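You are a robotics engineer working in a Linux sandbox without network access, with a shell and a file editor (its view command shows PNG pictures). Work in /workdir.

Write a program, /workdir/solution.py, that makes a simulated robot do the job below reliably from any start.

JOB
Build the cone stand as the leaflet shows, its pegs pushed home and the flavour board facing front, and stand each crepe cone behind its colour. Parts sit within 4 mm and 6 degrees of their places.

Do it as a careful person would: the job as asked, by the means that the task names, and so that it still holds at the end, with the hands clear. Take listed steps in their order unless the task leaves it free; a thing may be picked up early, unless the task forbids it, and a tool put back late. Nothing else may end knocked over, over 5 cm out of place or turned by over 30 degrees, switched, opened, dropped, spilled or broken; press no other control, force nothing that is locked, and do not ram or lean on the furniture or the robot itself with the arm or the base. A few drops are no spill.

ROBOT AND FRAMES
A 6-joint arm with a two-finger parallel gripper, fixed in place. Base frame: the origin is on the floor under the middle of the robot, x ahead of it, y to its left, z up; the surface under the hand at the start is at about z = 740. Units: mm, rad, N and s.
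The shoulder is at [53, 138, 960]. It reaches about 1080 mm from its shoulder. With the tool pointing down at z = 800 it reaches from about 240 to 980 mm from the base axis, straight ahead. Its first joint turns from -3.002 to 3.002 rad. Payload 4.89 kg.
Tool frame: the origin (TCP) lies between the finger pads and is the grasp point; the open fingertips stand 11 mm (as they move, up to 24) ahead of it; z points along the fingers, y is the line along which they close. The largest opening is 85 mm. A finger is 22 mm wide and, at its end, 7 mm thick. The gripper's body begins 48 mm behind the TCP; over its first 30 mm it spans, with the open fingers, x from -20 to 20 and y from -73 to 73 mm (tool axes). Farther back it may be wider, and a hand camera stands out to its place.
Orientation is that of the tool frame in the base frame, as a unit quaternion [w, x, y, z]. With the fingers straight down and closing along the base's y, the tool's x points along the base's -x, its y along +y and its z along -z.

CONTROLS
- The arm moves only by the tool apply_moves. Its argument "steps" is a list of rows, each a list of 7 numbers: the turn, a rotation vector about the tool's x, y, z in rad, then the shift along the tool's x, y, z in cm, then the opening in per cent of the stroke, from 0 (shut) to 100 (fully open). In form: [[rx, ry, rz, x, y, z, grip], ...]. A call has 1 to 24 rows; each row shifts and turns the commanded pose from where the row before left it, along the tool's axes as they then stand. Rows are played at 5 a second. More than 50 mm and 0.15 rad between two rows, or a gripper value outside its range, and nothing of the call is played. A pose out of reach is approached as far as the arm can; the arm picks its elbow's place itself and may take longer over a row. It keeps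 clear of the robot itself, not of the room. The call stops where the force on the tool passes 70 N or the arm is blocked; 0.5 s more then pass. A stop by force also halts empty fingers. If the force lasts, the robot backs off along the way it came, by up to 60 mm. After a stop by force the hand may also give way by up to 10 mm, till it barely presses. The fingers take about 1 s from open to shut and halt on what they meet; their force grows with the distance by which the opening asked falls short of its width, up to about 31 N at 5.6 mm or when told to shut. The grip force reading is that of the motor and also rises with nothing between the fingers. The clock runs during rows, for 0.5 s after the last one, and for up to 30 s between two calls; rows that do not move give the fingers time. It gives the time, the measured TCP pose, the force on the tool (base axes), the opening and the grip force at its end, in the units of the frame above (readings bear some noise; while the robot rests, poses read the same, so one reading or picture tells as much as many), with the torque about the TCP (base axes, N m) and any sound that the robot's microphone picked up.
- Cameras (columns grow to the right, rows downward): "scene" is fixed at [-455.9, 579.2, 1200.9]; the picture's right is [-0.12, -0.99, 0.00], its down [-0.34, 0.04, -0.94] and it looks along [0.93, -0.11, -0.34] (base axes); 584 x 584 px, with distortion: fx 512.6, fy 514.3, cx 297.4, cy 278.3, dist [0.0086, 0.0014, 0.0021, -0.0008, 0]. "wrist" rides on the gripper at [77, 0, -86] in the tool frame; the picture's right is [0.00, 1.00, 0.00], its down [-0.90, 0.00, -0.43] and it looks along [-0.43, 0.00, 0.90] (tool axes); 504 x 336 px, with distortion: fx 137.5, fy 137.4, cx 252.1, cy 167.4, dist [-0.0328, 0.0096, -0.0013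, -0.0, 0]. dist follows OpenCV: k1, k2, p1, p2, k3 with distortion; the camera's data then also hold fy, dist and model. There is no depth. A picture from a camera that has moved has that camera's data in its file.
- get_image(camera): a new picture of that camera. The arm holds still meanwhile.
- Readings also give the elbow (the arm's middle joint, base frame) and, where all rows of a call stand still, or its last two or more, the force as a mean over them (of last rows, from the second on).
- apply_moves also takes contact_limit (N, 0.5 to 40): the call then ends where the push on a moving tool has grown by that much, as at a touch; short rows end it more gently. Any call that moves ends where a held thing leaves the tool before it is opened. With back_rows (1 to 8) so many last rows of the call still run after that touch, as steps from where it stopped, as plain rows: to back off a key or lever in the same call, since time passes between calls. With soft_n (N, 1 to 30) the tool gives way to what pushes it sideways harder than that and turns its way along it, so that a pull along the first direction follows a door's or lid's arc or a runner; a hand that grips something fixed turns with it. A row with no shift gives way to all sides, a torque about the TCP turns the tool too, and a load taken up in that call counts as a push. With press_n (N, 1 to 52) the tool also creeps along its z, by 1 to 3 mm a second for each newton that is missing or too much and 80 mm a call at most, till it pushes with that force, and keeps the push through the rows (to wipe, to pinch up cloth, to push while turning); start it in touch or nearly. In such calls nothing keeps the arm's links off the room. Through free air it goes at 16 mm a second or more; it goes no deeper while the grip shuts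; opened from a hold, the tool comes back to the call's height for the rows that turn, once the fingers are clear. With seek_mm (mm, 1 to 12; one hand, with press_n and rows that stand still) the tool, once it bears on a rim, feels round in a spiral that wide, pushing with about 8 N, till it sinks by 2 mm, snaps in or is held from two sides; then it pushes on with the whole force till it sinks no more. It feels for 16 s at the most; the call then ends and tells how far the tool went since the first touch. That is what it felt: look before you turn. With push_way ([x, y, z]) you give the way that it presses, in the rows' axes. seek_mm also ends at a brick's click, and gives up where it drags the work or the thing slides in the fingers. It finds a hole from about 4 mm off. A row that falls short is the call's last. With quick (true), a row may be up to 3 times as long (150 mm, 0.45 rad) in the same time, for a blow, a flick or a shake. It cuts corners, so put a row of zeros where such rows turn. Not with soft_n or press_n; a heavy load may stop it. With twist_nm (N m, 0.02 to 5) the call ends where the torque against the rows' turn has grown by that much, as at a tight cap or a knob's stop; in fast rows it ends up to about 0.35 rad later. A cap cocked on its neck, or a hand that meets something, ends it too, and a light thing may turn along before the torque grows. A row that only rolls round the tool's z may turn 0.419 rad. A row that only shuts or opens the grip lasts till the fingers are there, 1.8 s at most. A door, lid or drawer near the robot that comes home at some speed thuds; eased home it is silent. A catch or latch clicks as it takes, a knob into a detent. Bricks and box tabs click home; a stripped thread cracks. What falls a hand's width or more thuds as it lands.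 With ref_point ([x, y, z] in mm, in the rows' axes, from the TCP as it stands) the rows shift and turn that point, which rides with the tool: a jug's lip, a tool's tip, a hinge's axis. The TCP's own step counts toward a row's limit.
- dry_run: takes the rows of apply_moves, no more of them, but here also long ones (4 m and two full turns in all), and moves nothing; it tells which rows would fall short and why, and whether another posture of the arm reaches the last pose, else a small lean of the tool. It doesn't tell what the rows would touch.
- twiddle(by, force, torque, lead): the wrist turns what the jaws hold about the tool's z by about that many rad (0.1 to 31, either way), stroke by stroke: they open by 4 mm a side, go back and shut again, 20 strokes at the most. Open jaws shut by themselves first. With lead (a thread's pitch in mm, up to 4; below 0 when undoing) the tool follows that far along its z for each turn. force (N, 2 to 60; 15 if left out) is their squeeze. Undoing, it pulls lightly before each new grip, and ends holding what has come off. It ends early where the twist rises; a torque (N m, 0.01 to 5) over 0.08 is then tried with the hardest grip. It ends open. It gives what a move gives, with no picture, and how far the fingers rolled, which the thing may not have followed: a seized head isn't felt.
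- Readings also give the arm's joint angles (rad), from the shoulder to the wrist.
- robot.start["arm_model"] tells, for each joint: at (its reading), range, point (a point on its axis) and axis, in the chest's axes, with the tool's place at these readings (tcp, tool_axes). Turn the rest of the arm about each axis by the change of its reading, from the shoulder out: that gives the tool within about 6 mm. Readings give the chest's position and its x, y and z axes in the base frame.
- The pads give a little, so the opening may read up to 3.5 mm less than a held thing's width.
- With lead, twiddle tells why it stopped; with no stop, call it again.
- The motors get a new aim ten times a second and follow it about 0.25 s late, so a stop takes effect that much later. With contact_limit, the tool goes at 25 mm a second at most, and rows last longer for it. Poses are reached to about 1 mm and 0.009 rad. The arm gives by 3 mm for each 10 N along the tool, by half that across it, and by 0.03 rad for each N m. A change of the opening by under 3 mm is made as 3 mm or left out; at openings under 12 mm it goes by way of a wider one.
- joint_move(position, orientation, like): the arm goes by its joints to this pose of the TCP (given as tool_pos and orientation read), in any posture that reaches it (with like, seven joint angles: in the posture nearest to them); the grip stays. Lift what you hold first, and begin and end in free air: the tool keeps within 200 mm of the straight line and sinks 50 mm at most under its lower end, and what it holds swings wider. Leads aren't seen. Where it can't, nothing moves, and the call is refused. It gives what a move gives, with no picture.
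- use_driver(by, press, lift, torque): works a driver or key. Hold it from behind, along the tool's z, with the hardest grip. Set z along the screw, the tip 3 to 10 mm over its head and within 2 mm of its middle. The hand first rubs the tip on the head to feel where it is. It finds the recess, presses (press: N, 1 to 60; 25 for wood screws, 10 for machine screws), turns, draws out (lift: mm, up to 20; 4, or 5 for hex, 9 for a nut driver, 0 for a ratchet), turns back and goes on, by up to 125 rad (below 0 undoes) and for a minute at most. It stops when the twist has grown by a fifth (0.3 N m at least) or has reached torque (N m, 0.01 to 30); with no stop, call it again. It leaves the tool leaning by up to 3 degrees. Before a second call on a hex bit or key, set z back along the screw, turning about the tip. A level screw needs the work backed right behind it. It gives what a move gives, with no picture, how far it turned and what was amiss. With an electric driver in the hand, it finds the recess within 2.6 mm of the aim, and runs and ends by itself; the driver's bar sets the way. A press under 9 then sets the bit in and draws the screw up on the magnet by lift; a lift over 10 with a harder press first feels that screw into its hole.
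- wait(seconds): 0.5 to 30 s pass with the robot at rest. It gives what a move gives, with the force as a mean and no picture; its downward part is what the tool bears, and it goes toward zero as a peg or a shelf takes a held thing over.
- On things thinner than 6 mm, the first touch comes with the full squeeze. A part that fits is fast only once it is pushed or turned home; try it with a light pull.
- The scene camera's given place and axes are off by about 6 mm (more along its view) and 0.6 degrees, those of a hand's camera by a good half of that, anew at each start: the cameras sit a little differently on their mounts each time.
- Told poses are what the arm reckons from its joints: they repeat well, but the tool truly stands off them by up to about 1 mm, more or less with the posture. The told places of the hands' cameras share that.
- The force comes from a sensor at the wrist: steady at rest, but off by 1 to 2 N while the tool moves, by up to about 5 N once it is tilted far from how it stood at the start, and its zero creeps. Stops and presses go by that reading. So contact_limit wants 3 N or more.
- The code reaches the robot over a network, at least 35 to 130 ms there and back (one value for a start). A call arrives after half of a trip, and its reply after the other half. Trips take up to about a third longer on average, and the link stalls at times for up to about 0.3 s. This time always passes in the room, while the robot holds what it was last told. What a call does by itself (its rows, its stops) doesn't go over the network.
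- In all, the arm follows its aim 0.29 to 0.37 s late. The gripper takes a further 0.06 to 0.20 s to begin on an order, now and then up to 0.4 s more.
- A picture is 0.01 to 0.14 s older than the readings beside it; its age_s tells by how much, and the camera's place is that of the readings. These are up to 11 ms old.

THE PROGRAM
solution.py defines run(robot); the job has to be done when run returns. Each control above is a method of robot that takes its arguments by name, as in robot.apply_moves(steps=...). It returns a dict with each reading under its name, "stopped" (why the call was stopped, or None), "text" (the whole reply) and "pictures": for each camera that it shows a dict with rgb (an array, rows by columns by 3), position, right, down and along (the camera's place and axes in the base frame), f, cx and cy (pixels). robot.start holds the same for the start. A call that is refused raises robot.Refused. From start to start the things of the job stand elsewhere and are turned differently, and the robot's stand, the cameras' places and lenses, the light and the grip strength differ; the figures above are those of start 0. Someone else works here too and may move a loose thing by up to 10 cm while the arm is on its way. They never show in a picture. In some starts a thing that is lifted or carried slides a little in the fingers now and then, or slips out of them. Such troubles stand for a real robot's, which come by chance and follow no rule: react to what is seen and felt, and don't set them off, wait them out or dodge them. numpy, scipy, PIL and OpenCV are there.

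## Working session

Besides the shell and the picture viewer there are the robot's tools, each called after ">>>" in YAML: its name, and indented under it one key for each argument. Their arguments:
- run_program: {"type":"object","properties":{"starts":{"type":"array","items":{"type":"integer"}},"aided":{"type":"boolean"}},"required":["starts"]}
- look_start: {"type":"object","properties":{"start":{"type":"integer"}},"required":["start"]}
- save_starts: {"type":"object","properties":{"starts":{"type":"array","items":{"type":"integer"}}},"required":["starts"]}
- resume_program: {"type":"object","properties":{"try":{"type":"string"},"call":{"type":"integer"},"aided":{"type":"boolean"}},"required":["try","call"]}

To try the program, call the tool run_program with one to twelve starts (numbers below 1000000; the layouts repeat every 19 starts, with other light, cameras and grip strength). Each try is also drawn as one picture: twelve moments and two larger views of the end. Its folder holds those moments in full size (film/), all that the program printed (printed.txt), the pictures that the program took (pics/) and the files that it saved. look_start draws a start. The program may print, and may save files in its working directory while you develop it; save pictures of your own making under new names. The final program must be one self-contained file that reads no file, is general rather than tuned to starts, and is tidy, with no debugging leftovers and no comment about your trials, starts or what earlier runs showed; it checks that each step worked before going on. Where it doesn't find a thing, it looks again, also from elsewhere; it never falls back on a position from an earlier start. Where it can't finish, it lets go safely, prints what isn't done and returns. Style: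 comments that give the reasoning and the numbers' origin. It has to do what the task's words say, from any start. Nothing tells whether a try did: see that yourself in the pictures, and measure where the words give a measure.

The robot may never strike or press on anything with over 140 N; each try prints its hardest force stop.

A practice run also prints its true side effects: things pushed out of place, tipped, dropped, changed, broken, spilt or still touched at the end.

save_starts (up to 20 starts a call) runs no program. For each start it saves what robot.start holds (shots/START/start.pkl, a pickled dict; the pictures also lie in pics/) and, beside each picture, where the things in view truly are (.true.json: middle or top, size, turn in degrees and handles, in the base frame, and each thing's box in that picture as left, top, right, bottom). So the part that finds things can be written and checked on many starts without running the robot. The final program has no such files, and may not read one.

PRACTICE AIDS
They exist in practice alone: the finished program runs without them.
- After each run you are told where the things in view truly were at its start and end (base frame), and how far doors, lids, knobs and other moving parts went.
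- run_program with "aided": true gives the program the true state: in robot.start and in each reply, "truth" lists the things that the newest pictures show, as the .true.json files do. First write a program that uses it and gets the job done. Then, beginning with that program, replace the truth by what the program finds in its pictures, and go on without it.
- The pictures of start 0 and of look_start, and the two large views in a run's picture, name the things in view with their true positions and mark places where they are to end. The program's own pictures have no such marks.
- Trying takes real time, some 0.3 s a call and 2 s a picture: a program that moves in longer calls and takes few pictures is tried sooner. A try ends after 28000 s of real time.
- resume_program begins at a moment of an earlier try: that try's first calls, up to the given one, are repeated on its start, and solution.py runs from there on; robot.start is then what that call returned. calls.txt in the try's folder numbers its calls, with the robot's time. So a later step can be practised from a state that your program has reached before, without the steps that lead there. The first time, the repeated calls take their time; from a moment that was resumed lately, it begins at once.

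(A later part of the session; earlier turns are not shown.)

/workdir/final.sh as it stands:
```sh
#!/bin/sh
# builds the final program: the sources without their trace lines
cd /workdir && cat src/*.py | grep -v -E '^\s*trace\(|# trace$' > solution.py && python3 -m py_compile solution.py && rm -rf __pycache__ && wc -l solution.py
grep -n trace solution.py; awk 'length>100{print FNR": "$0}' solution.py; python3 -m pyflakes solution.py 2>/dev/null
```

```bash
cd /workdir && cat src/b_vision.py
```

```text
# --------------------------------------------------------------------------------- pictures

def tool_pose(reading):
    w, x, y, z = reading["orientation"]
    return pose(reading["tool_pos"], Rotation.from_quat([x, y, z, w]).as_rotvec())


class Mount:
    """Where the hand camera sits on the tool (as told, and the error of that), and how it shows
    the green table: as the log ratios of red and of blue to green, and the log of green."""

    def __init__(self):
        self.samples = []
        self.told = np.eye(4)
        self.error = np.eye(4)
        self.green = None

    def learn(self, tool, camera):
        # The tool's orientation is read to three decimals only, so several are averaged.
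        if len(self.samples) < 12:
            self.samples.append(inv(tool) @ camera)
            self.told = blend(self.samples)


class View:
    """One picture of the hand camera with all that is needed to project into it."""
    hands = {}

    def __init__(self, picture, reading, mount):
        self.rgb = np.asarray(picture["rgb"], np.float32)
        self.mount = mount
        axes = np.array([picture["right"], picture["down"], picture["along"]], float).T
        self.told = pose(picture["position"], Rotation.from_matrix(axes).as_rotvec())
        mount.learn(tool_pose(reading), self.told)
        self.focus = np.array([picture["f"], picture.get("fy", picture["f"])])
        # The told centre counts from the picture's corner, indices from a pixel's middle.
        self.centre = np.array([picture["cx"], picture["cy"]]) - .5
        self.dist = np.array(picture.get("dist", np.zeros(5)), float)
        opening = int(round(np.clip(reading["width"], 0, 85)))
        if opening not in View.hands:
            View.hands[opening] = hand_shape(opening)
        self.hand = View.hands[opening]
        self.layers = None

    @property
    def camera(self):
        return self.told @ self.mount.error

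    @property
    def tool(self):
        return self.told @ inv(self.mount.told)

    @property
    def eye(self):
        return self.camera[:3, 3]

    def pixels(self, points, camera=None):
        """Projects base-frame points; those behind or far beside the lens land outside."""
        local = put(inv(self.camera if camera is None else camera), points)
        depth = np.maximum(local[..., 2], 1e-3)
        x, y = (local[..., 0] / depth).clip(-4, 4), (local[..., 1] / depth).clip(-4, 4)
        k1, k2, p1, p2, k3 = self.dist
        r2 = x * x + y * y
        gain = 1 + r2 * (k1 + r2 * (k2 + r2 * k3))
        bent = np.stack([x * gain + 2 * p1 * x * y + p2 * (r2 + 2 * x * x),
                         y * gain + p1 * (r2 + 2 * y * y) + 2 * p2 * x * y], -1)
        return np.where(local[..., 2:] > 10, bent * self.focus + self.centre, -99.)

    def shows(self, points, things=(), margin=6):
        """Which points are in the picture and hidden neither by the hand nor by the things."""
        uv = self.pixels(points)
        size = np.array(self.rgb.shape[1::-1])
        seen = ((uv > margin) & (uv < size - margin)).all(1)
        for shape, at in [(self.hand, self.tool)] + [(t.shape, t.at) for t in things]:
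            if seen.any():
                back = inv(at)
                seen[seen] = ~shape.hides(put(back, points[seen]), put(back, self.eye))
        return seen

    def tints(self):
        """Each pixel's log ratios of red and of blue to green, and the log of its green; and
        which pixels are bright enough for these to be sure."""
        red, green, blue = cv2.split(np.log(cv2.GaussianBlur(self.rgb, (0, 0), .6) + 4))
        return np.dstack([red - green, blue - green, green]), green > np.percentile(green, 90) - 1.2

    def greenest(self):
        """The tint of the greenest surface that fills a hundredth of the picture. No fixed bound
        would do, as a colour cast can make the grey wall half as green as the table."""
        tint, lit = self.tints()
        green = cv2.erode(np.where(lit, np.minimum(-tint[..., 0], -tint[..., 1]), -1), None)
        return np.median(tint[green > np.percentile(green, 99) - .08], 0)

    def colours(self):
        """Maps of how well each pixel fits each material, and of where the hand is not.

        Tints are taken against that of the table in the same picture, which cancels the
        exposure and the colour cast."""
        if self.layers is None:
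            tint, lit = self.tints()
            table = lit & (norm(tint[..., :2] - self.mount.green[:2], 2) < .1)
            base = np.median(tint[table], 0) if table.sum() > 1500 else self.mount.green
            red, blue, light = cv2.split(np.float32(tint - base))

            def over(value, low, high):
                return np.clip((value - low) / (high - low), 0, 1)

            # Where the red channel is at its limit, lit wood looks paler than it is.
            glare = over(tint[..., 0] + tint[..., 2], np.log(235), np.log(255))
            wood = (over(red + .15 * glare, .22, .34) * over(red, .9, .7)
                    * over(blue - .07 * glare, .03, -.05))
            self.layers = {
                "free": self.unhidden(),
                "green": (over(red + .15 * glare, .24, .14) * over(blue, .25, .15)
                          * over(light, -1.6, -1.1)),
                "wood": wood * over(light, -1.5, -1),
                "pale": wood * over(light, -.15, .15),
                "walnut": (over(red, .28, .37) * over(blue, -.16, -.06) * over(light, .25, .05)
                           * over(light, -1.3, -.9)),
                "white": (over(red, .08, .16) * over(red, .42, .34) * over(blue, -.06, .04)
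                          * over(blue, .4, .3) * over(light, -.1, .3)),
                "blue": over(blue - red, .25, .5) * over(blue, .15, .35),
                # These two hold in the hand's shadow too. A crepe is yellower than any wood.
                "cream": (over(red, .08, .16) * over(red, .5, .42) * over(blue, -.2, -.1)
                          * over(blue, .4, .3)),
                "crepe": over(red, .3, .4) * over(blue, -.13, -.23),
                "tint": np.dstack([red, blue, light])}
        return self.layers

    def rays(self):
        """The lines of sight of every fourth pixel, in the base frame."""
        rows, columns = self.rgb.shape[:2]
        grid = np.stack(np.meshgrid(np.arange(1.5, columns, 4), np.arange(1.5, rows, 4)), -1)
        flat = (grid - self.centre) / self.focus
        r2 = (flat ** 2).sum(2, keepdims=True)
        flat /= 1 + r2 * (self.dist[0] + r2 * self.dist[1])
        return np.dstack([flat, np.ones_like(r2)]) @ self.camera[:3, :3].T

    def widened(self, coarse):
        """A mask over the rays, shrunk by one of them and brought to the picture's size."""
        return cv2.resize(cv2.erode(coarse.astype(np.float32), np.ones((3, 3))),
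                          self.rgb.shape[1::-1])

    def unhidden(self):
        far = put(inv(self.tool), self.eye + 300 * self.rays())
        hidden = self.hand.hides(far.reshape(-1, 3), put(inv(self.tool), self.eye))
        return self.widened(~hidden.reshape(far.shape[:2]))

    def sample(self, layer, points):
        uv = self.pixels(points).astype(np.float32)
        if uv.ndim == 2:
            return self.sample(layer, np.asarray(points)[None])[0]
        return cv2.remap(self.colours()[layer], uv[..., 0], uv[..., 1], cv2.INTER_LINEAR)

    def edges_near(self, points, directions, reach):
        """For points on a shape's edges: the picture's best edge within reach (pixels) of
        each, the normal along which it was sought, and how much it can be trusted."""
        uv = self.pixels(points)
        along = self.pixels(points + .5 * directions) - uv
        along /= norm(along, 1)[:, None] + 1e-9
        normal = np.c_[-along[:, 1], along[:, 0]]
        steps = np.arange(-reach - 2, reach + 2.01, .25)
        strip = (uv[:, None, None] + steps[:, None, None] * normal[:, None, None]
                 + np.array([-1., 0, 1])[:, None] * along[:, None, None])
        strip = strip.reshape(len(uv), -1, 2).astype(np.float32)
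        profile = cv2.remap(self.rgb, strip[..., 0], strip[..., 1], cv2.INTER_CUBIC)
        profile = profile.reshape(len(uv), len(steps), 3, 3).mean(2)
        slope = 4 * norm(gaussian_filter1d(profile, 1.8, axis=1, order=1), 2)
        peak = np.zeros_like(slope)
        peak[:, 1:-1] = (slope[:, 1:-1] >= slope[:, :-2]) & (slope[:, 1:-1] > slope[:, 2:])
        # Near edges are preferred, lest a strong neighbour take the place of a weak one.
        merit = (peak * (abs(steps) <= reach) * np.minimum(slope, 45)
                 * np.exp(-.5 * (steps / (.6 * reach)) ** 2))
        i, k = np.arange(len(uv)), merit.argmax(1).clip(1, len(steps) - 2)
        left, mid, right = slope[i, k - 1], slope[i, k], slope[i, k + 1]
        between = (.5 * (left - right) / np.minimum(left - 2 * mid + right, -1e-6)).clip(-1, 1)
        # The grain makes slopes of about 4 grey levels a pixel.
        trust = np.where(merit.max(1) > 0, ((mid - 4) / 18).clip(0, 1), 0)
        return uv + (steps[k] + .25 * between)[:, None] * normal, normal, trust


# ---------------------------------------------------------------------------- fitting edges

# How far each kind of fit may move a pose: mm along, then rad about, the thing's own axes.
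ON_TABLE, ANY_WAY = (8, 8, 0, 0, 0, .15), (6, 6, 6, .1, .1, .1)
COARSE = (5, 4, 3, 2, 1.5, 1.5)  # pixels within which edges are sought, round by round


def match(view, thing, others, reach):
    """The thing's visible edge points in its own frame, and what the picture shows there."""
    rows = thing.shape.edges(put(inv(thing.at), view.eye))
    rows = rows[rows[:, 0, 2] >= thing.sunk - .01]
    seen = view.shows(put(thing.at, rows[:, 0] + .45 * rows[:, 2]),
                      [thing] + [t for t in others if t is not thing])
    rows = rows[seen]
    if not len(rows):
        return None
    found = view.edges_near(put(thing.at, rows[:, 0]), rows[:, 1] @ thing.at[:3, :3].T,
                            max(reach, 1.5 * thing.shape.rough))
    return (rows[:, 0], *found)


def solve(misses, trust, start, leeway, reach):
    """One robust Gauss-Newton step for misses(x), held toward x = 0 by the leeway."""
    leeway = np.asarray(leeway, float)
    free = np.flatnonzero(leeway)
    miss = misses(start)
    slopes = np.stack([(misses(start + 1e-4 * np.eye(len(start))[i]) - miss) / 1e-4
                       for i in free], 1)
    pull = leeway[free] ** -2
    step = np.zeros(len(free))
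    for _ in range(8):
        weight = trust / (1 + ((miss + slopes @ step) / (.25 * reach)) ** 2)
        step = np.linalg.solve(slopes.T @ (slopes * weight[:, None]) + np.diag(pull),
                               -slopes.T @ (weight * miss) - pull * start[free])
    result = start.copy()
    result[free] += step
    return result


def samples(layer, views, points, things):
    """A colour map's values at those of the points that the things don't hide, from all views."""
    return np.concatenate([view.sample(layer, points)[view.shows(points, things)]
                           for view in views])


def cone_bonus(cone, views, others):
    """A cone's rim hardly stands out from wood, while a shelf's hole passes for one. So its
    score rises by up to 0.15 where cream and crepe are seen, and falls by 0.35 where not."""
    # The crepe's band is so narrow that half of its points take on their neighbours' colours.
    seen = [samples(layer, views, put(cone.at, points), [cone, *others]) / enough
            for layer, points, enough in (("cream", CONE.cream, .9), ("crepe", CONE.crepe, .45))]
    return .5 * (min(1, *[s.mean() if len(s) else .7 for s in seen]) - .7)


def agreement(group, views, others=()):
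    """The share of the things' visible edge points that have an edge within a pixel. A few
    points agree by chance, so what is hardly in view gets a low score."""
    hits = []
    for view, thing in itertools.product(views, group):
        found = match(view, thing, [*group, *others], 1.5)
        if found:
            points, uv, normal, trust = found
            miss = ((view.pixels(put(thing.at, points)) - uv) * normal).sum(1)
            hits.extend(np.interp(abs(miss), (.7, 1.3), (1, 0)) * (trust > .15))
    share = sum(hits) / max(len(hits), 30 + 15 * (len(views) + len(group)))
    return share + (cone_bonus(group[0], views, others) if group[0].name == "cone" else 0)


def fit(group, views, others=(), leeway=ON_TABLE, reaches=COARSE, frame=None):
    """Moves a group of things as one till their edges lie on the pictures', and returns the
    agreement. The leeway counts along the frame's axes, by default the first thing's."""
    frame = group[0].at if frame is None else frame
    seats = [inv(frame) @ thing.at for thing in group]
    x = np.zeros(6)
    for reach in reaches:
        found = [(view, seat, match(view, thing, [*group, *others], reach))
                 for view in views for thing, seat in zip(group, seats)]
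        found = [(view, put(seat, f[0]), *f[1:]) for view, seat, f in found if f]
        if not found:
            return 0.

        def misses(x):
            at = frame @ pose(x[:3], x[3:])
            return np.concatenate([((view.pixels(put(at, points)) - uv) * normal).sum(1)
                                   for view, points, uv, normal, _ in found])

        x = solve(misses, np.concatenate([f[4] for f in found]), x, leeway,
                  reach * group[0].shape.rough)
        for thing, seat in zip(group, seats):
            thing.at = frame @ pose(x[:3], x[3:]) @ seat
    return agreement(group, views, others)


def calibrate(mount, views, thing):
    """Finds the camera's true mount, and the pose and height of a flat thing that was seen with
    the hand turned and tilted in several ways."""
    mount.error, start = np.eye(4), thing.at
    # The mount is told to about 4 mm and 0.007 rad. The table's height is held far tighter than
    # it is told, as some thousand edge points pull at it, all with the same error.
    leeway = [5] * 3 + [.01] * 3 + [10, 10, .25, .1]

    def sighting(view):
        # Till the mount is known, each view puts the thing in a place of its own.
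        trials = [thing.copy(start @ level((x, y, 0), yaw)) for x in range(-9, 10, 3)
                  for y in range(-9, 10, 3) for yaw in (-.025, 0, .025)]
        best = max(trials, key=lambda t: agreement([t], [view]))
        fit([best], [view], (), (4, 4, 4, .005, .005, .03), (2, 1.5, 1.5))
        return best

    def misses(x):
        at, error = start @ level(x[6:9], x[9]), pose(x[:3], x[3:6])
        return np.concatenate([
            ((view.pixels(put(at, points), view.told @ error) - uv) * normal).sum(1)
            for view, points, uv, normal, _ in found])

    x, sightings = np.zeros(len(leeway)), [sighting(view) for view in views]
    for scale in (6, 2, 1.5, 1.5):
        found = [match(view, seen, (), min(scale, 2)) for view, seen in zip(views, sightings)]
        found = [(view, *f) for view, f in zip(views, found) if f]
        if found:
            x = solve(misses, np.concatenate([f[4] for f in found]), x, leeway, scale)
        mount.error, thing.at = pose(x[:3], x[3:6]), start @ level(x[6:9], x[9])
        sightings = [thing] * len(views)


# ------------------------------------------------------------------------ finding by colour

def patch(length, width, x=0., y=0.):
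    return [oblong(x, y, length, width)]


def border(length, width, gap, depth, x=0., y=0.):
    return [oblong(x, y, length + 2 * (gap + depth), width + 2 * (gap + depth)),
            oblong(x, y, length + 2 * gap, width + 2 * gap)]


def ring(inner, outer):
    return [circle(0, 0, outer), circle(0, 0, inner)]


def cheek_signs():
    signs = [(z, "wood", .5, patch(6, 130)) for z in (40, 75)]
    for z, y, length in ((SHOULDERS[0], -60, 18), (SHOULDERS[0], -12, 20), (122, -TENON_Y, 20),
                         (SHOULDERS[1], 12, 20), (SHOULDERS[1], 60, 18), (162, TENON_Y, 20)):
        signs += [(z, "pale", .25, patch(6, length, 0, y)),
                  (z, "pale", -.25, [oblong(0, y, 26, length), oblong(0, y, 14, length)])]
    return signs


class Kind:
    """How a kind of part is known from above. Each sign is a height over the part's foot, a
    material, a weight and the area in which that material is wanted (or, below 0, not)."""

    def __init__(self, name, shape, foot, sunk, cell, turns, symmetry, apart, least, signs):
        self.name, self.shape, self.foot, self.sunk, self.cell = name, shape, foot, sunk, cell
        self.yaws = np.arange(turns) * 2 * np.pi / symmetry / turns
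        self.apart, self.least, self.signs = apart, least, signs
        self.radius = max(norm(s[3][0], 1).max() for s in signs)


SHELF_HOLES = [circle(x, 0, 17) for x in (-HOLE_PITCH, 0, HOLE_PITCH)]
KINDS = {kind.name: kind for kind in (
    Kind("plinth", PLINTH, 0, 0, 4, 60, 2, 150, .4,
         [(PLINTH_TOP, "walnut", 1, patch(276, 176)),
          (PLINTH_TOP, "walnut", -.7, border(280, 180, 4, 14))]),
    Kind("shelf", SHELF, 0, 0, 3, 90, 2, 50, .5,
         [(SHELF_THICK, "pale", 1, patch(286, 52) + SHELF_HOLES),
          (SHELF_THICK, "pale", -.6, border(290, 56, 2, 10))]
         + [(SHELF_THICK, "pale", -.2, [circle(x, 0, 13)]) for x in (-HOLE_PITCH, 0, HOLE_PITCH)]),
    Kind("cheek", CHEEK, 4, 17, 2, 120, 1, 30, 1., cheek_signs()),
    Kind("board", BOARD, 4, 17, 2, 90, 2, 100, .35,
         [(BOARD_HEIGHT, "white", 1, patch(176, 6)),
          (BOARD_HEIGHT, "white", -.6, patch(176, 14, 0, 18)),
          (BOARD_HEIGHT, "white", -.6, patch(176, 14, 0, -18)),
          (BOARD_HEIGHT, "white", -.3, border(180, 8, 3, 12)),
          (25, "green", -1, patch(170, 5))]),
    Kind("peg", PEG, 0, 0, 1.5, 36, 1, 30, .7,
         [(15, "blue", .5, patch(14, 14, 10.5)), (7, "blue", .5, patch(17, 7, -8)),
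          (10, "green", .5, border(37, 16, 10, 8)), (10, "white", -1, border(37, 16, 10, 8)),
          (7, "blue", -.6, [oblong(-11, 0, 20, 22), oblong(-9.5, 0, 17, 12)]),
          (10, "blue", -1, border(37, 16, 8, 12))]),
    Kind("leaflet", LEAFLET, 0, 0, 8, 60, 1, 200, .3,
         [(z, "green", -.5, patch(410, 20, 0, z * .56)) for z in (20, 70)]
         + [(z, "white", .5, patch(410, 20, 0, z * .56)) for z in (20, 70, 150)]
         + [(20, "green", .3, patch(24, 24, x, 11)) for x in (-228, 228)]
         + [(0, "white", -.6, patch(410, 16, 0, -14))]),
    Kind("cone", CONE, 4.5, 75, 2, 1, 1, 45, .9,
         [(CONE.TOP - 6, "white", .7, [circle(0, 0, 8)]), (CONE.RIM, "wood", 1, ring(21, 25)),
          (CONE.RIM, "white", -.7, ring(20, 25)), (CONE.RIM, "wood", -.3, ring(29, 35)),
          (CONE.RIM - 30, "green", -1, [circle(0, 0, 18)])]))}


def find(kind, views, floor, centre, radius, count, strictness=1.):
    """The best-looking places for a kind of part that stands on the height floor, within a
    square round centre: a list of (score, thing), the best first."""
    cell = kind.cell
    half = int((radius + kind.radius) / cell) + 1
    axis = np.arange(-half, half + 1) * cell
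    grid = np.stack(np.meshgrid(centre[0] + axis, centre[1] + axis, [0.]), -1)[:, :, 0]
    n = cv2.getOptimalDFTSize(len(axis))
    size = int(kind.radius / cell) + 2
    layers = {}
    for z, material in {sign[:2] for sign in kind.signs}:
        points = grid + (floor + kind.foot + z) * UP
        total, weights = 0., 1e-3
        for view in views:
            # Steep views count most: in them things hide each other least.
            ray = view.eye - points
            weight = view.sample("free", points) * (ray[..., 2] / norm(ray, 2)).clip(0) ** 6
            total, weights = total + weight * view.sample(material, points), weights + weight
        layers[z, material] = np.fft.rfft2((total / weights).astype(np.float32), (n, n))
    best = np.full((n, n), -9, np.float32)
    best_yaw = np.zeros((n, n), np.float32)
    for yaw in kind.yaws:
        masks = {key: np.zeros((2 * size + 1,) * 2, np.float32) for key in layers}
        for z, material, weight, loops in kind.signs:
            mask = np.zeros((2 * size + 1,) * 2, np.uint8)
            # The mask is drawn mirrored, as a product of spectra is a convolution.
            corners = [(size - loop @ level(0, yaw)[:2, :2].T / cell) * 16 for loop in loops]
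            cv2.fillPoly(mask, [c.round().astype(np.int32) for c in corners], 255, cv2.LINE_AA, 4)
            masks[z, material] += weight * mask.astype(np.float32) / mask.sum()
        spectrum = sum(layers[key] * np.fft.rfft2(masks[key], (n, n)) for key in layers)
        score = np.roll(np.fft.irfft2(spectrum, (n, n)), (-size, -size), (0, 1))
        best_yaw[score > best] = yaw
        best = np.maximum(best, score)
    best = best[:len(axis), :len(axis)]
    best[abs(grid[..., :2] - centre[:2]).max(2) > radius] = -9
    found = []
    while len(found) < count and best.max() > strictness * kind.least:
        i = np.unravel_index(best.argmax(), best.shape)
        at = level(grid[i] + (floor + kind.foot) * UP, float(best_yaw[i]))
        found.append((float(best[i]), Thing(kind.name, kind.shape, at, kind.sunk)))
        best[norm(grid - grid[i], 2) < kind.apart] = -9
    return found


# --------------------------------------------------------------------- finding fallen parts

class Ground:
    """A map of the table that tells where nothing stands but parts of the job."""
    CELL, HALF = 5., 300

    def __init__(self, views, height, parts):
        self.height = height
        axis = (np.arange(2 * self.HALF) - self.HALF + .5) * self.CELL
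        self.grid = np.stack(np.meshgrid(axis, axis, [height], indexing="ij"), -1)[:, :, 0]
        green = np.max([v.sample("green", self.grid) * v.sample("free", self.grid)
                        for v in views], 0)
        self.bare = cv2.morphologyEx(np.uint8(green > .5) | self.covered(parts, 5),
                                     cv2.MORPH_OPEN, np.ones((3, 3)))

    def cells(self, points):
        cells = (points[..., :2] / self.CELL + self.HALF).clip(0, 2 * self.HALF - 1).astype(int)
        return cells[..., 0], cells[..., 1]

    def covered(self, things, margin):
        mask = np.zeros(self.grid.shape[:2], np.uint8)
        for thing in things:
            cv2.fillConvexPoly(mask, cv2.convexHull(np.int32(self.cells(thing.skin)).T[:, ::-1]
                                                    .copy()), 1)
        return cv2.dilate(mask, np.ones((margin, margin)))

    def walls(self):
        """The table stands in a corner of the room, with walls at its back and at its right end.
        Gives those two edges, each as its outward normal and its distance from the base axis."""
        _, labels, sizes, _ = cv2.connectedComponentsWithStats(self.bare)
        top = self.grid[(self.bare > 0) & (sizes[labels, cv2.CC_STAT_AREA] > 1000)]
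        corners = cv2.boxPoints(cv2.minAreaRect(np.float32(top[:, :2])))
        sides = (corners + np.roll(corners, 1, 0)) / 2
        normals = sides - corners.mean(0)
        normals /= norm(normals, 1)[:, None]
        return [(normal, normal @ side) for normal, side in zip(normals, sides) if normal[0] > 0]

    def room(self, things):
        """For each cell, its distance from the table's edge and from all that stands on it."""
        free = self.bare * (1 - self.covered(things, 1))
        return self.CELL * cv2.distanceTransform(free, cv2.DIST_L2, 5)


MATERIALS = {"plinth": "walnut", "cheek": "wood", "shelf": "wood", "peg": "blue",
             "board": "white", "rack": "wood", "holder": "wood", "tray": "white"}


def novelty(view, name, things, ground):
    """For each pixel, how likely a part of this kind lies along its ray: 1 where the bare table
    should be seen and isn't, 0 where it is seen, and a half where nothing can be told."""
    layers, rays = view.colours(), view.rays()
    reach = (view.eye[2] - ground.height) / (-rays[..., 2:]).clip(.05)
    likely = .5 + .5 * view.widened(ground.bare[ground.cells(view.eye + reach * rays)])
    for thing in sorted(things, key=lambda t: t.middle[2]):
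        uv = view.pixels(thing.skin)
        uv = uv[uv[:, 0] != -99]
        if len(uv):
            mask = cv2.fillConvexPoly(np.zeros(likely.shape, np.uint8),
                                      cv2.convexHull(np.int32(uv.round())), 1)
            mask = cv2.dilate(mask, np.ones((3, 3))) > 0
            # On a known thing, only a colour other than its own is news.
            own = layers[MATERIALS[thing.name]][mask] if thing.name in MATERIALS else 1
            likely[mask] = .9 - .4 * own
    fits = .5 + .5 * layers[MATERIALS[name]] if name in MATERIALS else 1
    likely = (1 - layers["green"]) * (.5 + (likely - .5) * (2 * fits - 1))
    return np.float32(.5 + (likely - .5) * layers["free"])


def newness(thing, views, maps, others):
    """The mean of the views' novelty maps over the part, as far as they show it."""
    values = []
    for view, likely in zip(views, maps):
        uv = view.pixels(thing.skin[view.shows(thing.skin, others)]).round().astype(int)
        values.extend(likely[uv[:, 1], uv[:, 0]])
    return sum(values) / max(len(values), 1)


def seek(thing, views, maps, floor, centre, radius):
    """Poses of any kind in which the part fills space that all the views' novelty maps show to
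    be taken by something new, the best first. Guesses that start from each way of lying, and
    from tumbled poses, are improved by random steps that get ever smaller."""
    shape, random = thing.shape, np.random.default_rng(0)
    size = np.ptp(shape.skin, axis=0).max()
    cell = radius / 70
    axis = np.arange(-radius, radius, cell)
    heights = np.arange(max(centre[2] - radius, floor), min(centre[2] + radius, floor + 240), cell)
    grid = np.stack(np.meshgrid(centre[0] + axis, centre[1] + axis, heights, indexing="ij"), -1)
    seen = []
    for view, likely in zip(views, maps):
        uv = np.float32(view.pixels(grid.reshape(len(axis), -1, 3)))
        seen.append(cv2.remap(likely, uv[..., 0], uv[..., 1], cv2.INTER_LINEAR, borderValue=.5)
                    .reshape(grid.shape[:3]))
    # Views that tell nothing about a cell are left out of its mean.
    weights = abs(np.array(seen) - .5) + .05
    taken = np.pad(((weights * seen).sum(0) / weights.sum(0) + np.min(seen, 0).clip(0, .5) * 2
                    * np.mean(seen, 0)) / 2, 1)
    corner = grid[0, 0, 0] - cell
    points = shape.skin[random.choice(len(shape.skin), 150)] - shape.middle

    def score(turns, places):
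        at = np.einsum("...ij,nj->...ni", turns, points) + places[..., None, :]
        index = np.round((at - corner) / cell).clip(0, np.array(taken.shape) - 1).astype(int)
        return taken[index[..., 0], index[..., 1], index[..., 2]].mean(-1)

    rests = [level(0, yaw) @ rest for rest in RESTS[thing.name] + [np.eye(4)]
             for yaw in np.arange(8) * np.pi / 4]
    turns = np.array([m[:3, :3] for m in rests] + list(Rotation.random(32, random).as_matrix()))
    odds = np.exp(16 * taken[1:-1, 1:-1, 1:-1].astype(float)).ravel()
    places = grid.reshape(-1, 3)[random.choice(len(odds), (len(turns), 150), p=odds / odds.sum())]
    each = np.arange(len(turns))
    places = places[each, score(turns[:, None], places).argmax(1)]
    for stride in np.geomspace(.25, .015, 40):
        steps = stride * random.normal(size=(len(turns), 30, 6)) * (np.arange(30) > 0)[:, None]
        steps *= random.random(steps.shape) < .5
        tried = (Rotation.from_rotvec(steps[..., :3].reshape(-1, 3)).as_matrix()
                 .reshape(len(turns), -1, 3, 3) @ turns[:, None],
                 places[:, None] + steps[..., 3:] * size / 2)
        scores = score(*tried)
        turns, places = (t[each, scores.argmax(1)] for t in tried)
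    found = []
    for i in np.argsort(-scores.max(1)):
        at = pose(places[i], Rotation.from_matrix(turns[i]).as_rotvec()) @ pose(-shape.middle)
        offsets = [thing.copy(at).offset(other) for other in found]
        if all(norm(shift) > size / 10 or turn > .3 for shift, turn in offsets):
            found.append(at)
    return found
```

```bash
cd /workdir && cat src/a_geometry.py
```

```text
"""Builds the cone stand in the leaflet's order and fills it with the crepe cones.

Every part is found by its colours in the hand camera and then measured by fitting the edges
of its shape. Each part is measured again just before it is gripped, in the fingers, and
after it is let go. All places of the stand are reckoned from the plinth, whose board groove
marks the front. Units: mm, rad, N. Poses are 4 x 4 matrices.
"""
import copy
import itertools

import cv2
import numpy as np
from scipy.ndimage import gaussian_filter1d
from scipy.optimize import linear_sum_assignment
from scipy.spatial import KDTree
from scipy.spatial.distance import cdist
from scipy.spatial.transform import Rotation

X, Y, UP = np.eye(3)


class Trouble(Exception):
    """A step has gone wrong in a way that calls for another attempt, or for stopping."""


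class Dropped(Trouble):
    """The part has slipped out of the fingers."""


class NoGrip(Trouble):
    """The part lies so that the hand can't take it."""


# ------------------------------------------------------------------------------------ poses

def pose(place=(0, 0, 0), turn=(0, 0, 0)):
    """The pose with this origin and this rotation vector."""
    m = np.eye(4)
    m[:3, :3] = Rotation.from_rotvec(np.array(turn, float)).as_matrix()
    m[:3, 3] = place
    return m


def level(place, yaw=0.):
    return pose(place, (0, 0, yaw))


def inv(m):
    return np.linalg.inv(m)


def put(m, points):
    return np.asarray(points, float) @ m[:3, :3].T + m[:3, 3]


def shifted(m, by):
    """The pose moved along the base's axes."""
    return pose(by) @ m


def turn_of(m):
    return Rotation.from_matrix(m[:3, :3]).as_rotvec()


def yaw_of(m):
    return np.arctan2(m[1, 0], m[0, 0])


def lean_of(m):
    return np.arccos(np.clip(m[2, 2], -1, 1))


def wrap(angle):
    return (angle + np.pi) % (2 * np.pi) - np.pi


def heading(yaw):
    return np.array([np.cos(yaw), np.sin(yaw), 0.])


def norm(v, axis=None):
    return np.linalg.norm(v, axis=axis)


def turned(m, count):
    """The pose, turned about its own z in so many even steps."""
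    return [m @ level(0, 2 * np.pi * i / count) for i in range(count)]


def blend(poses):
    """The mean of poses that lie close together."""
    return pose(np.mean([m[:3, 3] for m in poses], 0),
                Rotation.from_matrix([m[:3, :3] for m in poses]).mean().as_rotvec())


# ----------------------------------------------------------------------------------- shapes

def oblong(x, y, length, width, cut=0.):
    """The outline of a rectangle round (x, y), with its corners cut off if asked."""
    a, b = length / 2, width / 2
    if cut:
        half = [(a - cut, -b), (a, cut - b), (a, b - cut), (a - cut, b)]
    else:
        half = [(a, -b), (a, b)]
    return np.vstack([half, -np.array(half)]) + (x, y)


def circle(x, y, radius, n=24):
    t = np.arange(n) * 2 * np.pi / n
    return np.c_[x + radius * np.cos(t), y + radius * np.sin(t)]


def spread(length, step):
    """Fractions along an edge, about a step apart and clear of its rounded ends."""
    n = max(1, int((length - 2) / step))
    return .5 + (np.arange(n) - (n - 1) / 2) * step / length


# Stands an outline drawn in (y, z) upright, with its thickness along x.
UPRIGHT = np.array([[0., 0, 1, 0], [1, 0, 0, 0], [0, 1, 0, 0], [0, 0, 0, 1]])


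class Prism:
    """An outline with holes, drawn out from one height to another."""
    CELLS = 4  # per mm, in the raster that tells what is solid

    def __init__(self, loops, low, high, frame=np.eye(4), top_only=False):
        self.loops = [np.array(loop, float) for loop in loops]
        self.frame, self.top_only = frame, top_only
        self.low = np.r_[self.loops[0].min(0), low]
        self.high = np.r_[self.loops[0].max(0), high]
        size = np.ceil((self.high - self.low)[:2] * self.CELLS).astype(int) + 2
        self.raster = np.zeros(size[::-1], np.uint8)
        for i, loop in enumerate(self.loops):
            corners = np.round((loop - self.low[:2]) * self.CELLS).astype(np.int32)
            cv2.fillPoly(self.raster, [corners], int(i == 0))

    def hides(self, points, eye):
        """Which of the points lie behind the prism as seen from the eye."""
        back = inv(self.frame)
        start = put(back, points)
        ray = put(back, eye) - start
        ray[abs(ray) < 1e-9] = 1e-9
        t0, t1 = (self.low - start) / ray, (self.high - start) / ray
        enter = np.maximum(np.minimum(t0, t1).max(1), 0)
        leave = np.minimum(np.maximum(t0, t1).min(1), 1)
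        hit = enter < leave
        t = enter[hit, None] + (leave - enter)[hit, None] * np.linspace(.01, .99, 24)
        at = start[hit, None, :2] + t[..., None] * ray[hit, None, :2] - self.low[:2]
        cell = np.round(at * self.CELLS).astype(int)
        hit[hit] = self.raster[cell[..., 1], cell[..., 0]].any(1)
        return hit

    def edges(self, step):
        """Points on the edges, each with the edge's direction and a way out of the solid."""
        rows = []
        low, high = self.low[2], self.high[2]
        for k, loop in enumerate(self.loops):
            side = np.roll(loop, -1, 0) - loop
            length = norm(side, 1)
            along = side / length[:, None]
            sense = np.sign(np.sum(loop[:, 0] * side[:, 1] - loop[:, 1] * side[:, 0]))
            out = (-sense if k else sense) * np.c_[along[:, 1], -along[:, 0]]
            for i, corner in enumerate(loop):
                for z, up in ((high, 1),) if self.top_only else ((high, 1), (low, -1)):
                    if length[i] > 2.5:
                        rows += [[*(corner + f * side[i]), z, *along[i], 0, *out[i], up]
                                 for f in spread(length[i], step)]
                # Short edges get their points closer, as they alone fix a plate seen edge-on.
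                if k == 0 and not self.top_only and out[i] @ out[i - 1] < .8:
                    rows += [[*corner, low + f * (high - low), 0, 0, 1, *(out[i] + out[i - 1]), 0]
                             for f in spread(high - low, min(step, (high - low) / 12))]
        rows = np.array(rows).reshape(-1, 3, 3) @ self.frame[:3, :3].T
        rows[:, 0] += self.frame[:3, 3]
        return rows

    def face(self):
        """Points 4 mm apart on the upper end face."""
        cells = np.argwhere(self.raster[::4 * self.CELLS, ::4 * self.CELLS])[:, ::-1]
        return put(self.frame, np.c_[4 * cells + self.low[:2], np.full(len(cells), self.high[2])])


class Shape:
    """A part made of prisms. Its origin is the middle of its underside."""
    rough = 1.

    def __init__(self, *prisms, step=3.):
        self.prisms = prisms
        if step:
            self.rows = np.vstack([p.edges(step) for p in prisms])
            self.skin = np.vstack([self.rows[:, 0]] + [p.face() for p in prisms])
            self.middle = (self.skin.min(0) + self.skin.max(0)) / 2

    def edges(self, eye):
        return self.rows

    def hides(self, points, eye):
        return np.any([p.hides(points, eye) for p in self.prisms], 0)


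class ConeShape:
    """A crepe cone, with its origin at its tip. Its outline depends on where the eye is."""
    RIM, SLEEVE, TOP = 129., 104., 139.
    rough = 2.  # its rim waves by 2 mm, so edges are matched twice as loosely

    def __init__(self):
        self.skin = np.vstack([self.ring(z, 36, 0)[:, 0] for z in np.arange(self.RIM, 0, -8)]
                              + [np.c_[circle(0, 0, r), np.full(24, z)]
                                 for r, z in ((19, self.RIM + 6), (8, self.TOP))])
        self.middle = self.TOP / 2 * UP
        self.cream = np.vstack([np.c_[circle(0, 0, r, 12), np.full(12, self.TOP - .6 * r)]
                                for r in (3, 6, 9)])
        self.crepe = np.vstack([np.c_[circle(0, 0, r), np.full(24, z)] for r, z in (
            (24.6, 109), (25, 116), (25.4, 123), (23, self.RIM))])

    def radius(self, z):
        return np.interp(z, [0, self.SLEEVE, self.RIM], [2, 23.8, 25.2])

    def ring(self, z, n, up):
        out = np.c_[circle(0, 0, 1, n), np.zeros(n)]
        return np.stack([out * self.radius(z) + z * UP, np.cross(UP, out), out + up * UP], 1)

    def edges(self, eye):
        rows = [self.ring(self.RIM, 48, 1), self.ring(self.SLEEVE, 36, 0)]
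        slope = .21
        z = np.arange(4, self.RIM - 4, 3.)
        # The line of sight grazes the flank where the flank's normal is square to it.
        grazing = (self.radius(0) + slope * eye[2]) / max(norm(eye[:2]), 1e-6)
        if abs(grazing) < .9:
            for side in (-1, 1):
                out = heading(np.arctan2(eye[1], eye[0]) + side * np.arccos(grazing))
                at = self.radius(z)[:, None] * out + z[:, None] * UP
                rows.append(np.stack(np.broadcast_arrays(at, UP + slope * out, 2 * out), 1))
        return np.vstack(rows)

    def hides(self, points, eye):
        far = norm(eye - points, 1)[:, None]
        ray = (eye - points) / far
        nearest = -(points[:, :2] * ray[:, :2]).sum(1) / ((ray[:, :2] ** 2).sum(1) + 1e-9)
        at_rim = (self.RIM - 1 - points[:, 2]) / np.where(abs(ray[:, 2]) < 1e-6, 1e-6, ray[:, 2])
        t = np.c_[at_rim, nearest[:, None] + np.linspace(-30, 30, 13)].clip(1, far)
        at = points[:, None] + t[..., None] * ray[:, None]
        inside = (at[..., 2] > 0) & (at[..., 2] < self.RIM)
        return (inside & (norm(at[..., :2], 2) < self.radius(at[..., 2]) - .3)).any(1)


# The kit's measures, from close pictures of its parts. In the plinth's frame x runs to the
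# right and y to the back, as seen from the stand's front.
PLINTH_TOP = 26.
GROOVE_DEPTH = 18.
CHEEK_X, CHEEK_Y, BOARD_Y = 112., 10., -76.
TENON_Y, TENON_HEIGHT = 37., 30.
SHOULDERS = (92., 132.)  # front and back, over the cheek's foot
SHELF_THICK = 12.
HOLE_PITCH = 68.
PEG_HEAD = (2.5, 18.5)  # its span along the peg's x; the shank points to -x
BOARD_HEIGHT = 58.


def cheek_outline():
    """The stepped outline of a cheek and the two peg holes in its tenons."""
    outline, holes = [(-70, 0), (70, 0)], []
    for y, z in ((TENON_Y, SHOULDERS[1]), (-TENON_Y, SHOULDERS[0])):
        top = z + TENON_HEIGHT
        outline += [(69.7 if y > 0 else 0, z), (y + 12.9, z), (y + 12.9, top - 3.2),
                    (y + 9.7, top), (y - 9.7, top), (y - 12.9, top - 3.2), (y - 12.9, z),
                    (0 if y > 0 else -69.7, z)]
        holes.append(oblong(y, z + 16.7, 11.5, 11.2))
    return [outline] + holes


PLINTH = Shape(Prism([oblong(0, 0, 280, 180), oblong(0, BOARD_Y, 180.9, 8.6)]
                     + [oblong(x, CHEEK_Y, 9.1, 139.9) for x in (-CHEEK_X, CHEEK_X)],
                     0, PLINTH_TOP, top_only=True), step=4.)
CHEEK = Shape(Prism(cheek_outline(), -4.3, 4.3, UPRIGHT), step=5.)
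SHELF = Shape(Prism([oblong(0, 0, 290, 55.9, 3)]
                    + [oblong(x, 0, 10.2, 27.4) for x in (-CHEEK_X, CHEEK_X)]
                    + [circle(x, 0, 18.2) for x in (-HOLE_PITCH, 0, HOLE_PITCH)],
                    0, SHELF_THICK))
PEG = Shape(Prism([oblong(10.5, 0, 15.4, 15.2)], 0, 15.9),
            Prism([[(2.8, -4.9), (2.8, 4.9), (-13.5, 4.9), (-18, 2.6), (-18, -2.6), (-13.5, -4.9)]],
                  0, 7.2), step=1.5)
BOARD = Shape(Prism([oblong(0, 0, 180, 8)], 0, BOARD_HEIGHT))
CONE = ConeShape()
RACK = Shape(Prism([oblong(0, 0, 96, 160)], 0, 20))
HOLDER = Shape(Prism([oblong(0, 0, 120, 40)], 0, 20))
TRAY_HOLES = [(x, y) for x in (-75, 0, 75) for y in (-37, 37)]
TRAY = Shape(Prism([oblong(0, 0, 224, 144)] + [circle(*hole, 18.2) for hole in TRAY_HOLES], 70, 80),
             *[Prism([oblong(x, 0, 6, 144)], 0, 70) for x in (-109, 109)], step=5.)
LEAFLET = Shape(Prism([oblong(0, 150, 420, 300)], -2, 0, pose(turn=(1.06, 0, 0))), step=8.)


def lying(shape, about=X, angle=0.):
    """The pose of a part that is turned so, and rests on z = 0 with its middle over the origin."""
    at = pose(turn=angle * about)
    return shifted(at, (*-put(at, shape.middle)[:2], -put(at, shape.skin)[:, 2].min()))


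QUARTER = np.pi / 2
RESTS = {  # the ways in which each kind of part stays on a table
    "cheek": [lying(CHEEK, Y, a) for a in (QUARTER, -QUARTER)],
    "shelf": [lying(SHELF)] + [lying(SHELF, X, a) for a in (QUARTER, -QUARTER)],
    "peg": [lying(PEG), lying(PEG, Y, QUARTER)]
    + [lying(PEG, X, a) for a in (QUARTER, -QUARTER, np.pi)],
    "board": [lying(BOARD)] + [lying(BOARD, about, a) for about in (X, Y)
                               for a in (QUARTER, -QUARTER)] + [lying(BOARD, X, np.pi)],
    "cone": [lying(CONE, Y, QUARTER - .2)]}


def tip_reach(opening):
    """How far the fingertips stand ahead of the TCP: they swing on links of 57.5 mm, which
    gives the stated 11 mm when open and 24 mm when shut."""
    return np.sqrt(57.5 ** 2 - (opening / 2 - 5.7) ** 2) - 33


def hand_shape(opening):
    """The gripper in the tool's frame, grown by about 2 mm, to mask it in pictures."""
    half, tip = opening / 2, tip_reach(opening)
    prisms = [Prism([[(-45, -150), (45, -150), (45, -80), (22, -52), (-22, -52), (-45, -80)]],
                    -23, 23, UPRIGHT)]
    for side in (-1, 1):
        pad = [(half + 1, tip + 2), (half + 16, tip + 2), (half + 16, tip - 40),
               (half + 1, tip - 40)]
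        links = [(half - 1, tip - 36), (half + 35, tip - 43), (75, -90), (0, -90), (3, -75)]
        prisms += [Prism([np.array(pad) * (side, 1)], -13, 13, UPRIGHT),
                   Prism([np.array(links) * (side, 1)], -21, 21, UPRIGHT)]
    return Shape(*prisms, step=None)


def hand_boxes(width, opening):
    """The room that the hand takes up between two openings, as boxes in the tool's frame that
    are mirrored in y: x from, x to, y from, y to, z from, z to."""
    inner, half, tip = width / 2, opening / 2, tip_reach(width)
    return np.array([(-11, 11, inner, half + 8, tip - 6, tip),  # fingertip
                     (-11.5, 11.5, inner, half + 14, tip - 38, tip - 6),  # finger
                     (-18, 18, half, half + 32, tip - 55, tip - 38),  # its links
                     (-18, 18, 0, min(half + 45, 73), tip - 70, tip - 55),
                     (-20, 20, 0, 73, -103, tip - 70),
                     (-40, 40, 0, 40, -250, -103),  # body
                     (-58, -20, 0, 20, -122, -80),  # box on its back
                     (40, 104, 0, 16, -130, -84)])  # camera


def box_gaps(boxes, tool, points, floor):
    """How far each of the hand's boxes is from the points and from the floor's height."""
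    low, high = boxes[:, ::2], boxes[:, 1::2]
    at = put(inv(tool), points)
    at = at[at[:, 2] < 35]
    at[:, 1] = abs(at[:, 1])
    beyond = np.maximum(low - at[:, None], at[:, None] - high)
    gaps = (norm(beyond.clip(0), 2) + beyond.max(2).clip(None, 0)).min(0, initial=99)
    rise = np.array([tool[2, 0], -abs(tool[2, 1]), tool[2, 2]])
    return np.minimum(gaps, tool[2, 3] + np.minimum(low * rise, high * rise).sum(1) - floor)


def hand_points(opening):
    """Points all through the hand, its corners among them, in the tool's frame."""
    half = np.array([point for box in hand_boxes(opening, opening) for point in itertools.product(
        *np.linspace(box[::2], box[1::2], 3).T)])
    return np.vstack([half, half * (1, -1, 1)])


class Thing:
    """A part with the pose at which it was last seen, and how deep it stands in a holder."""

    def __init__(self, name, shape, at, sunk=0.):
        self.name, self.shape, self.at, self.sunk = name, shape, at, sunk
        self.known = True  # false while its pose is only a guess
        self.colour = None  # of a cone; of the board, its three colours from left to right
        self.step = None  # of the leaflet, once it is built in

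    @property
    def place(self):
        return self.at[:3, 3]

    @property
    def middle(self):
        return put(self.at, self.shape.middle)

    @property
    def skin(self):
        return put(self.at, self.shape.skin)

    def copy(self, at=None):
        return Thing(self.name, self.shape, self.at if at is None else at, self.sunk)

    def alike(self, at=None):
        """The poses in which it looks and serves the same as in this one."""
        at = self.at if at is None else at
        return turned(at, {"shelf": 2, "cone": 24}.get(self.name, 1))

    def offset(self, at):
        """How far it is shifted and turned from a pose."""
        shift = self.middle - put(at, self.shape.middle)
        if self.name == "cone":
            return shift, lean_of(inv(at) @ self.at)
        return shift, min(norm(turn_of(inv(at) @ m)) for m in self.alike())
```

```bash
cd /workdir && ./final.sh; md5sum solution.py; grep -n -i -E "trace|truth|pickle|open\(|__import__" solution.py
```

```text
2326 solution.py
252a1f47767461792902963a6d9b46bb  solution.py
```

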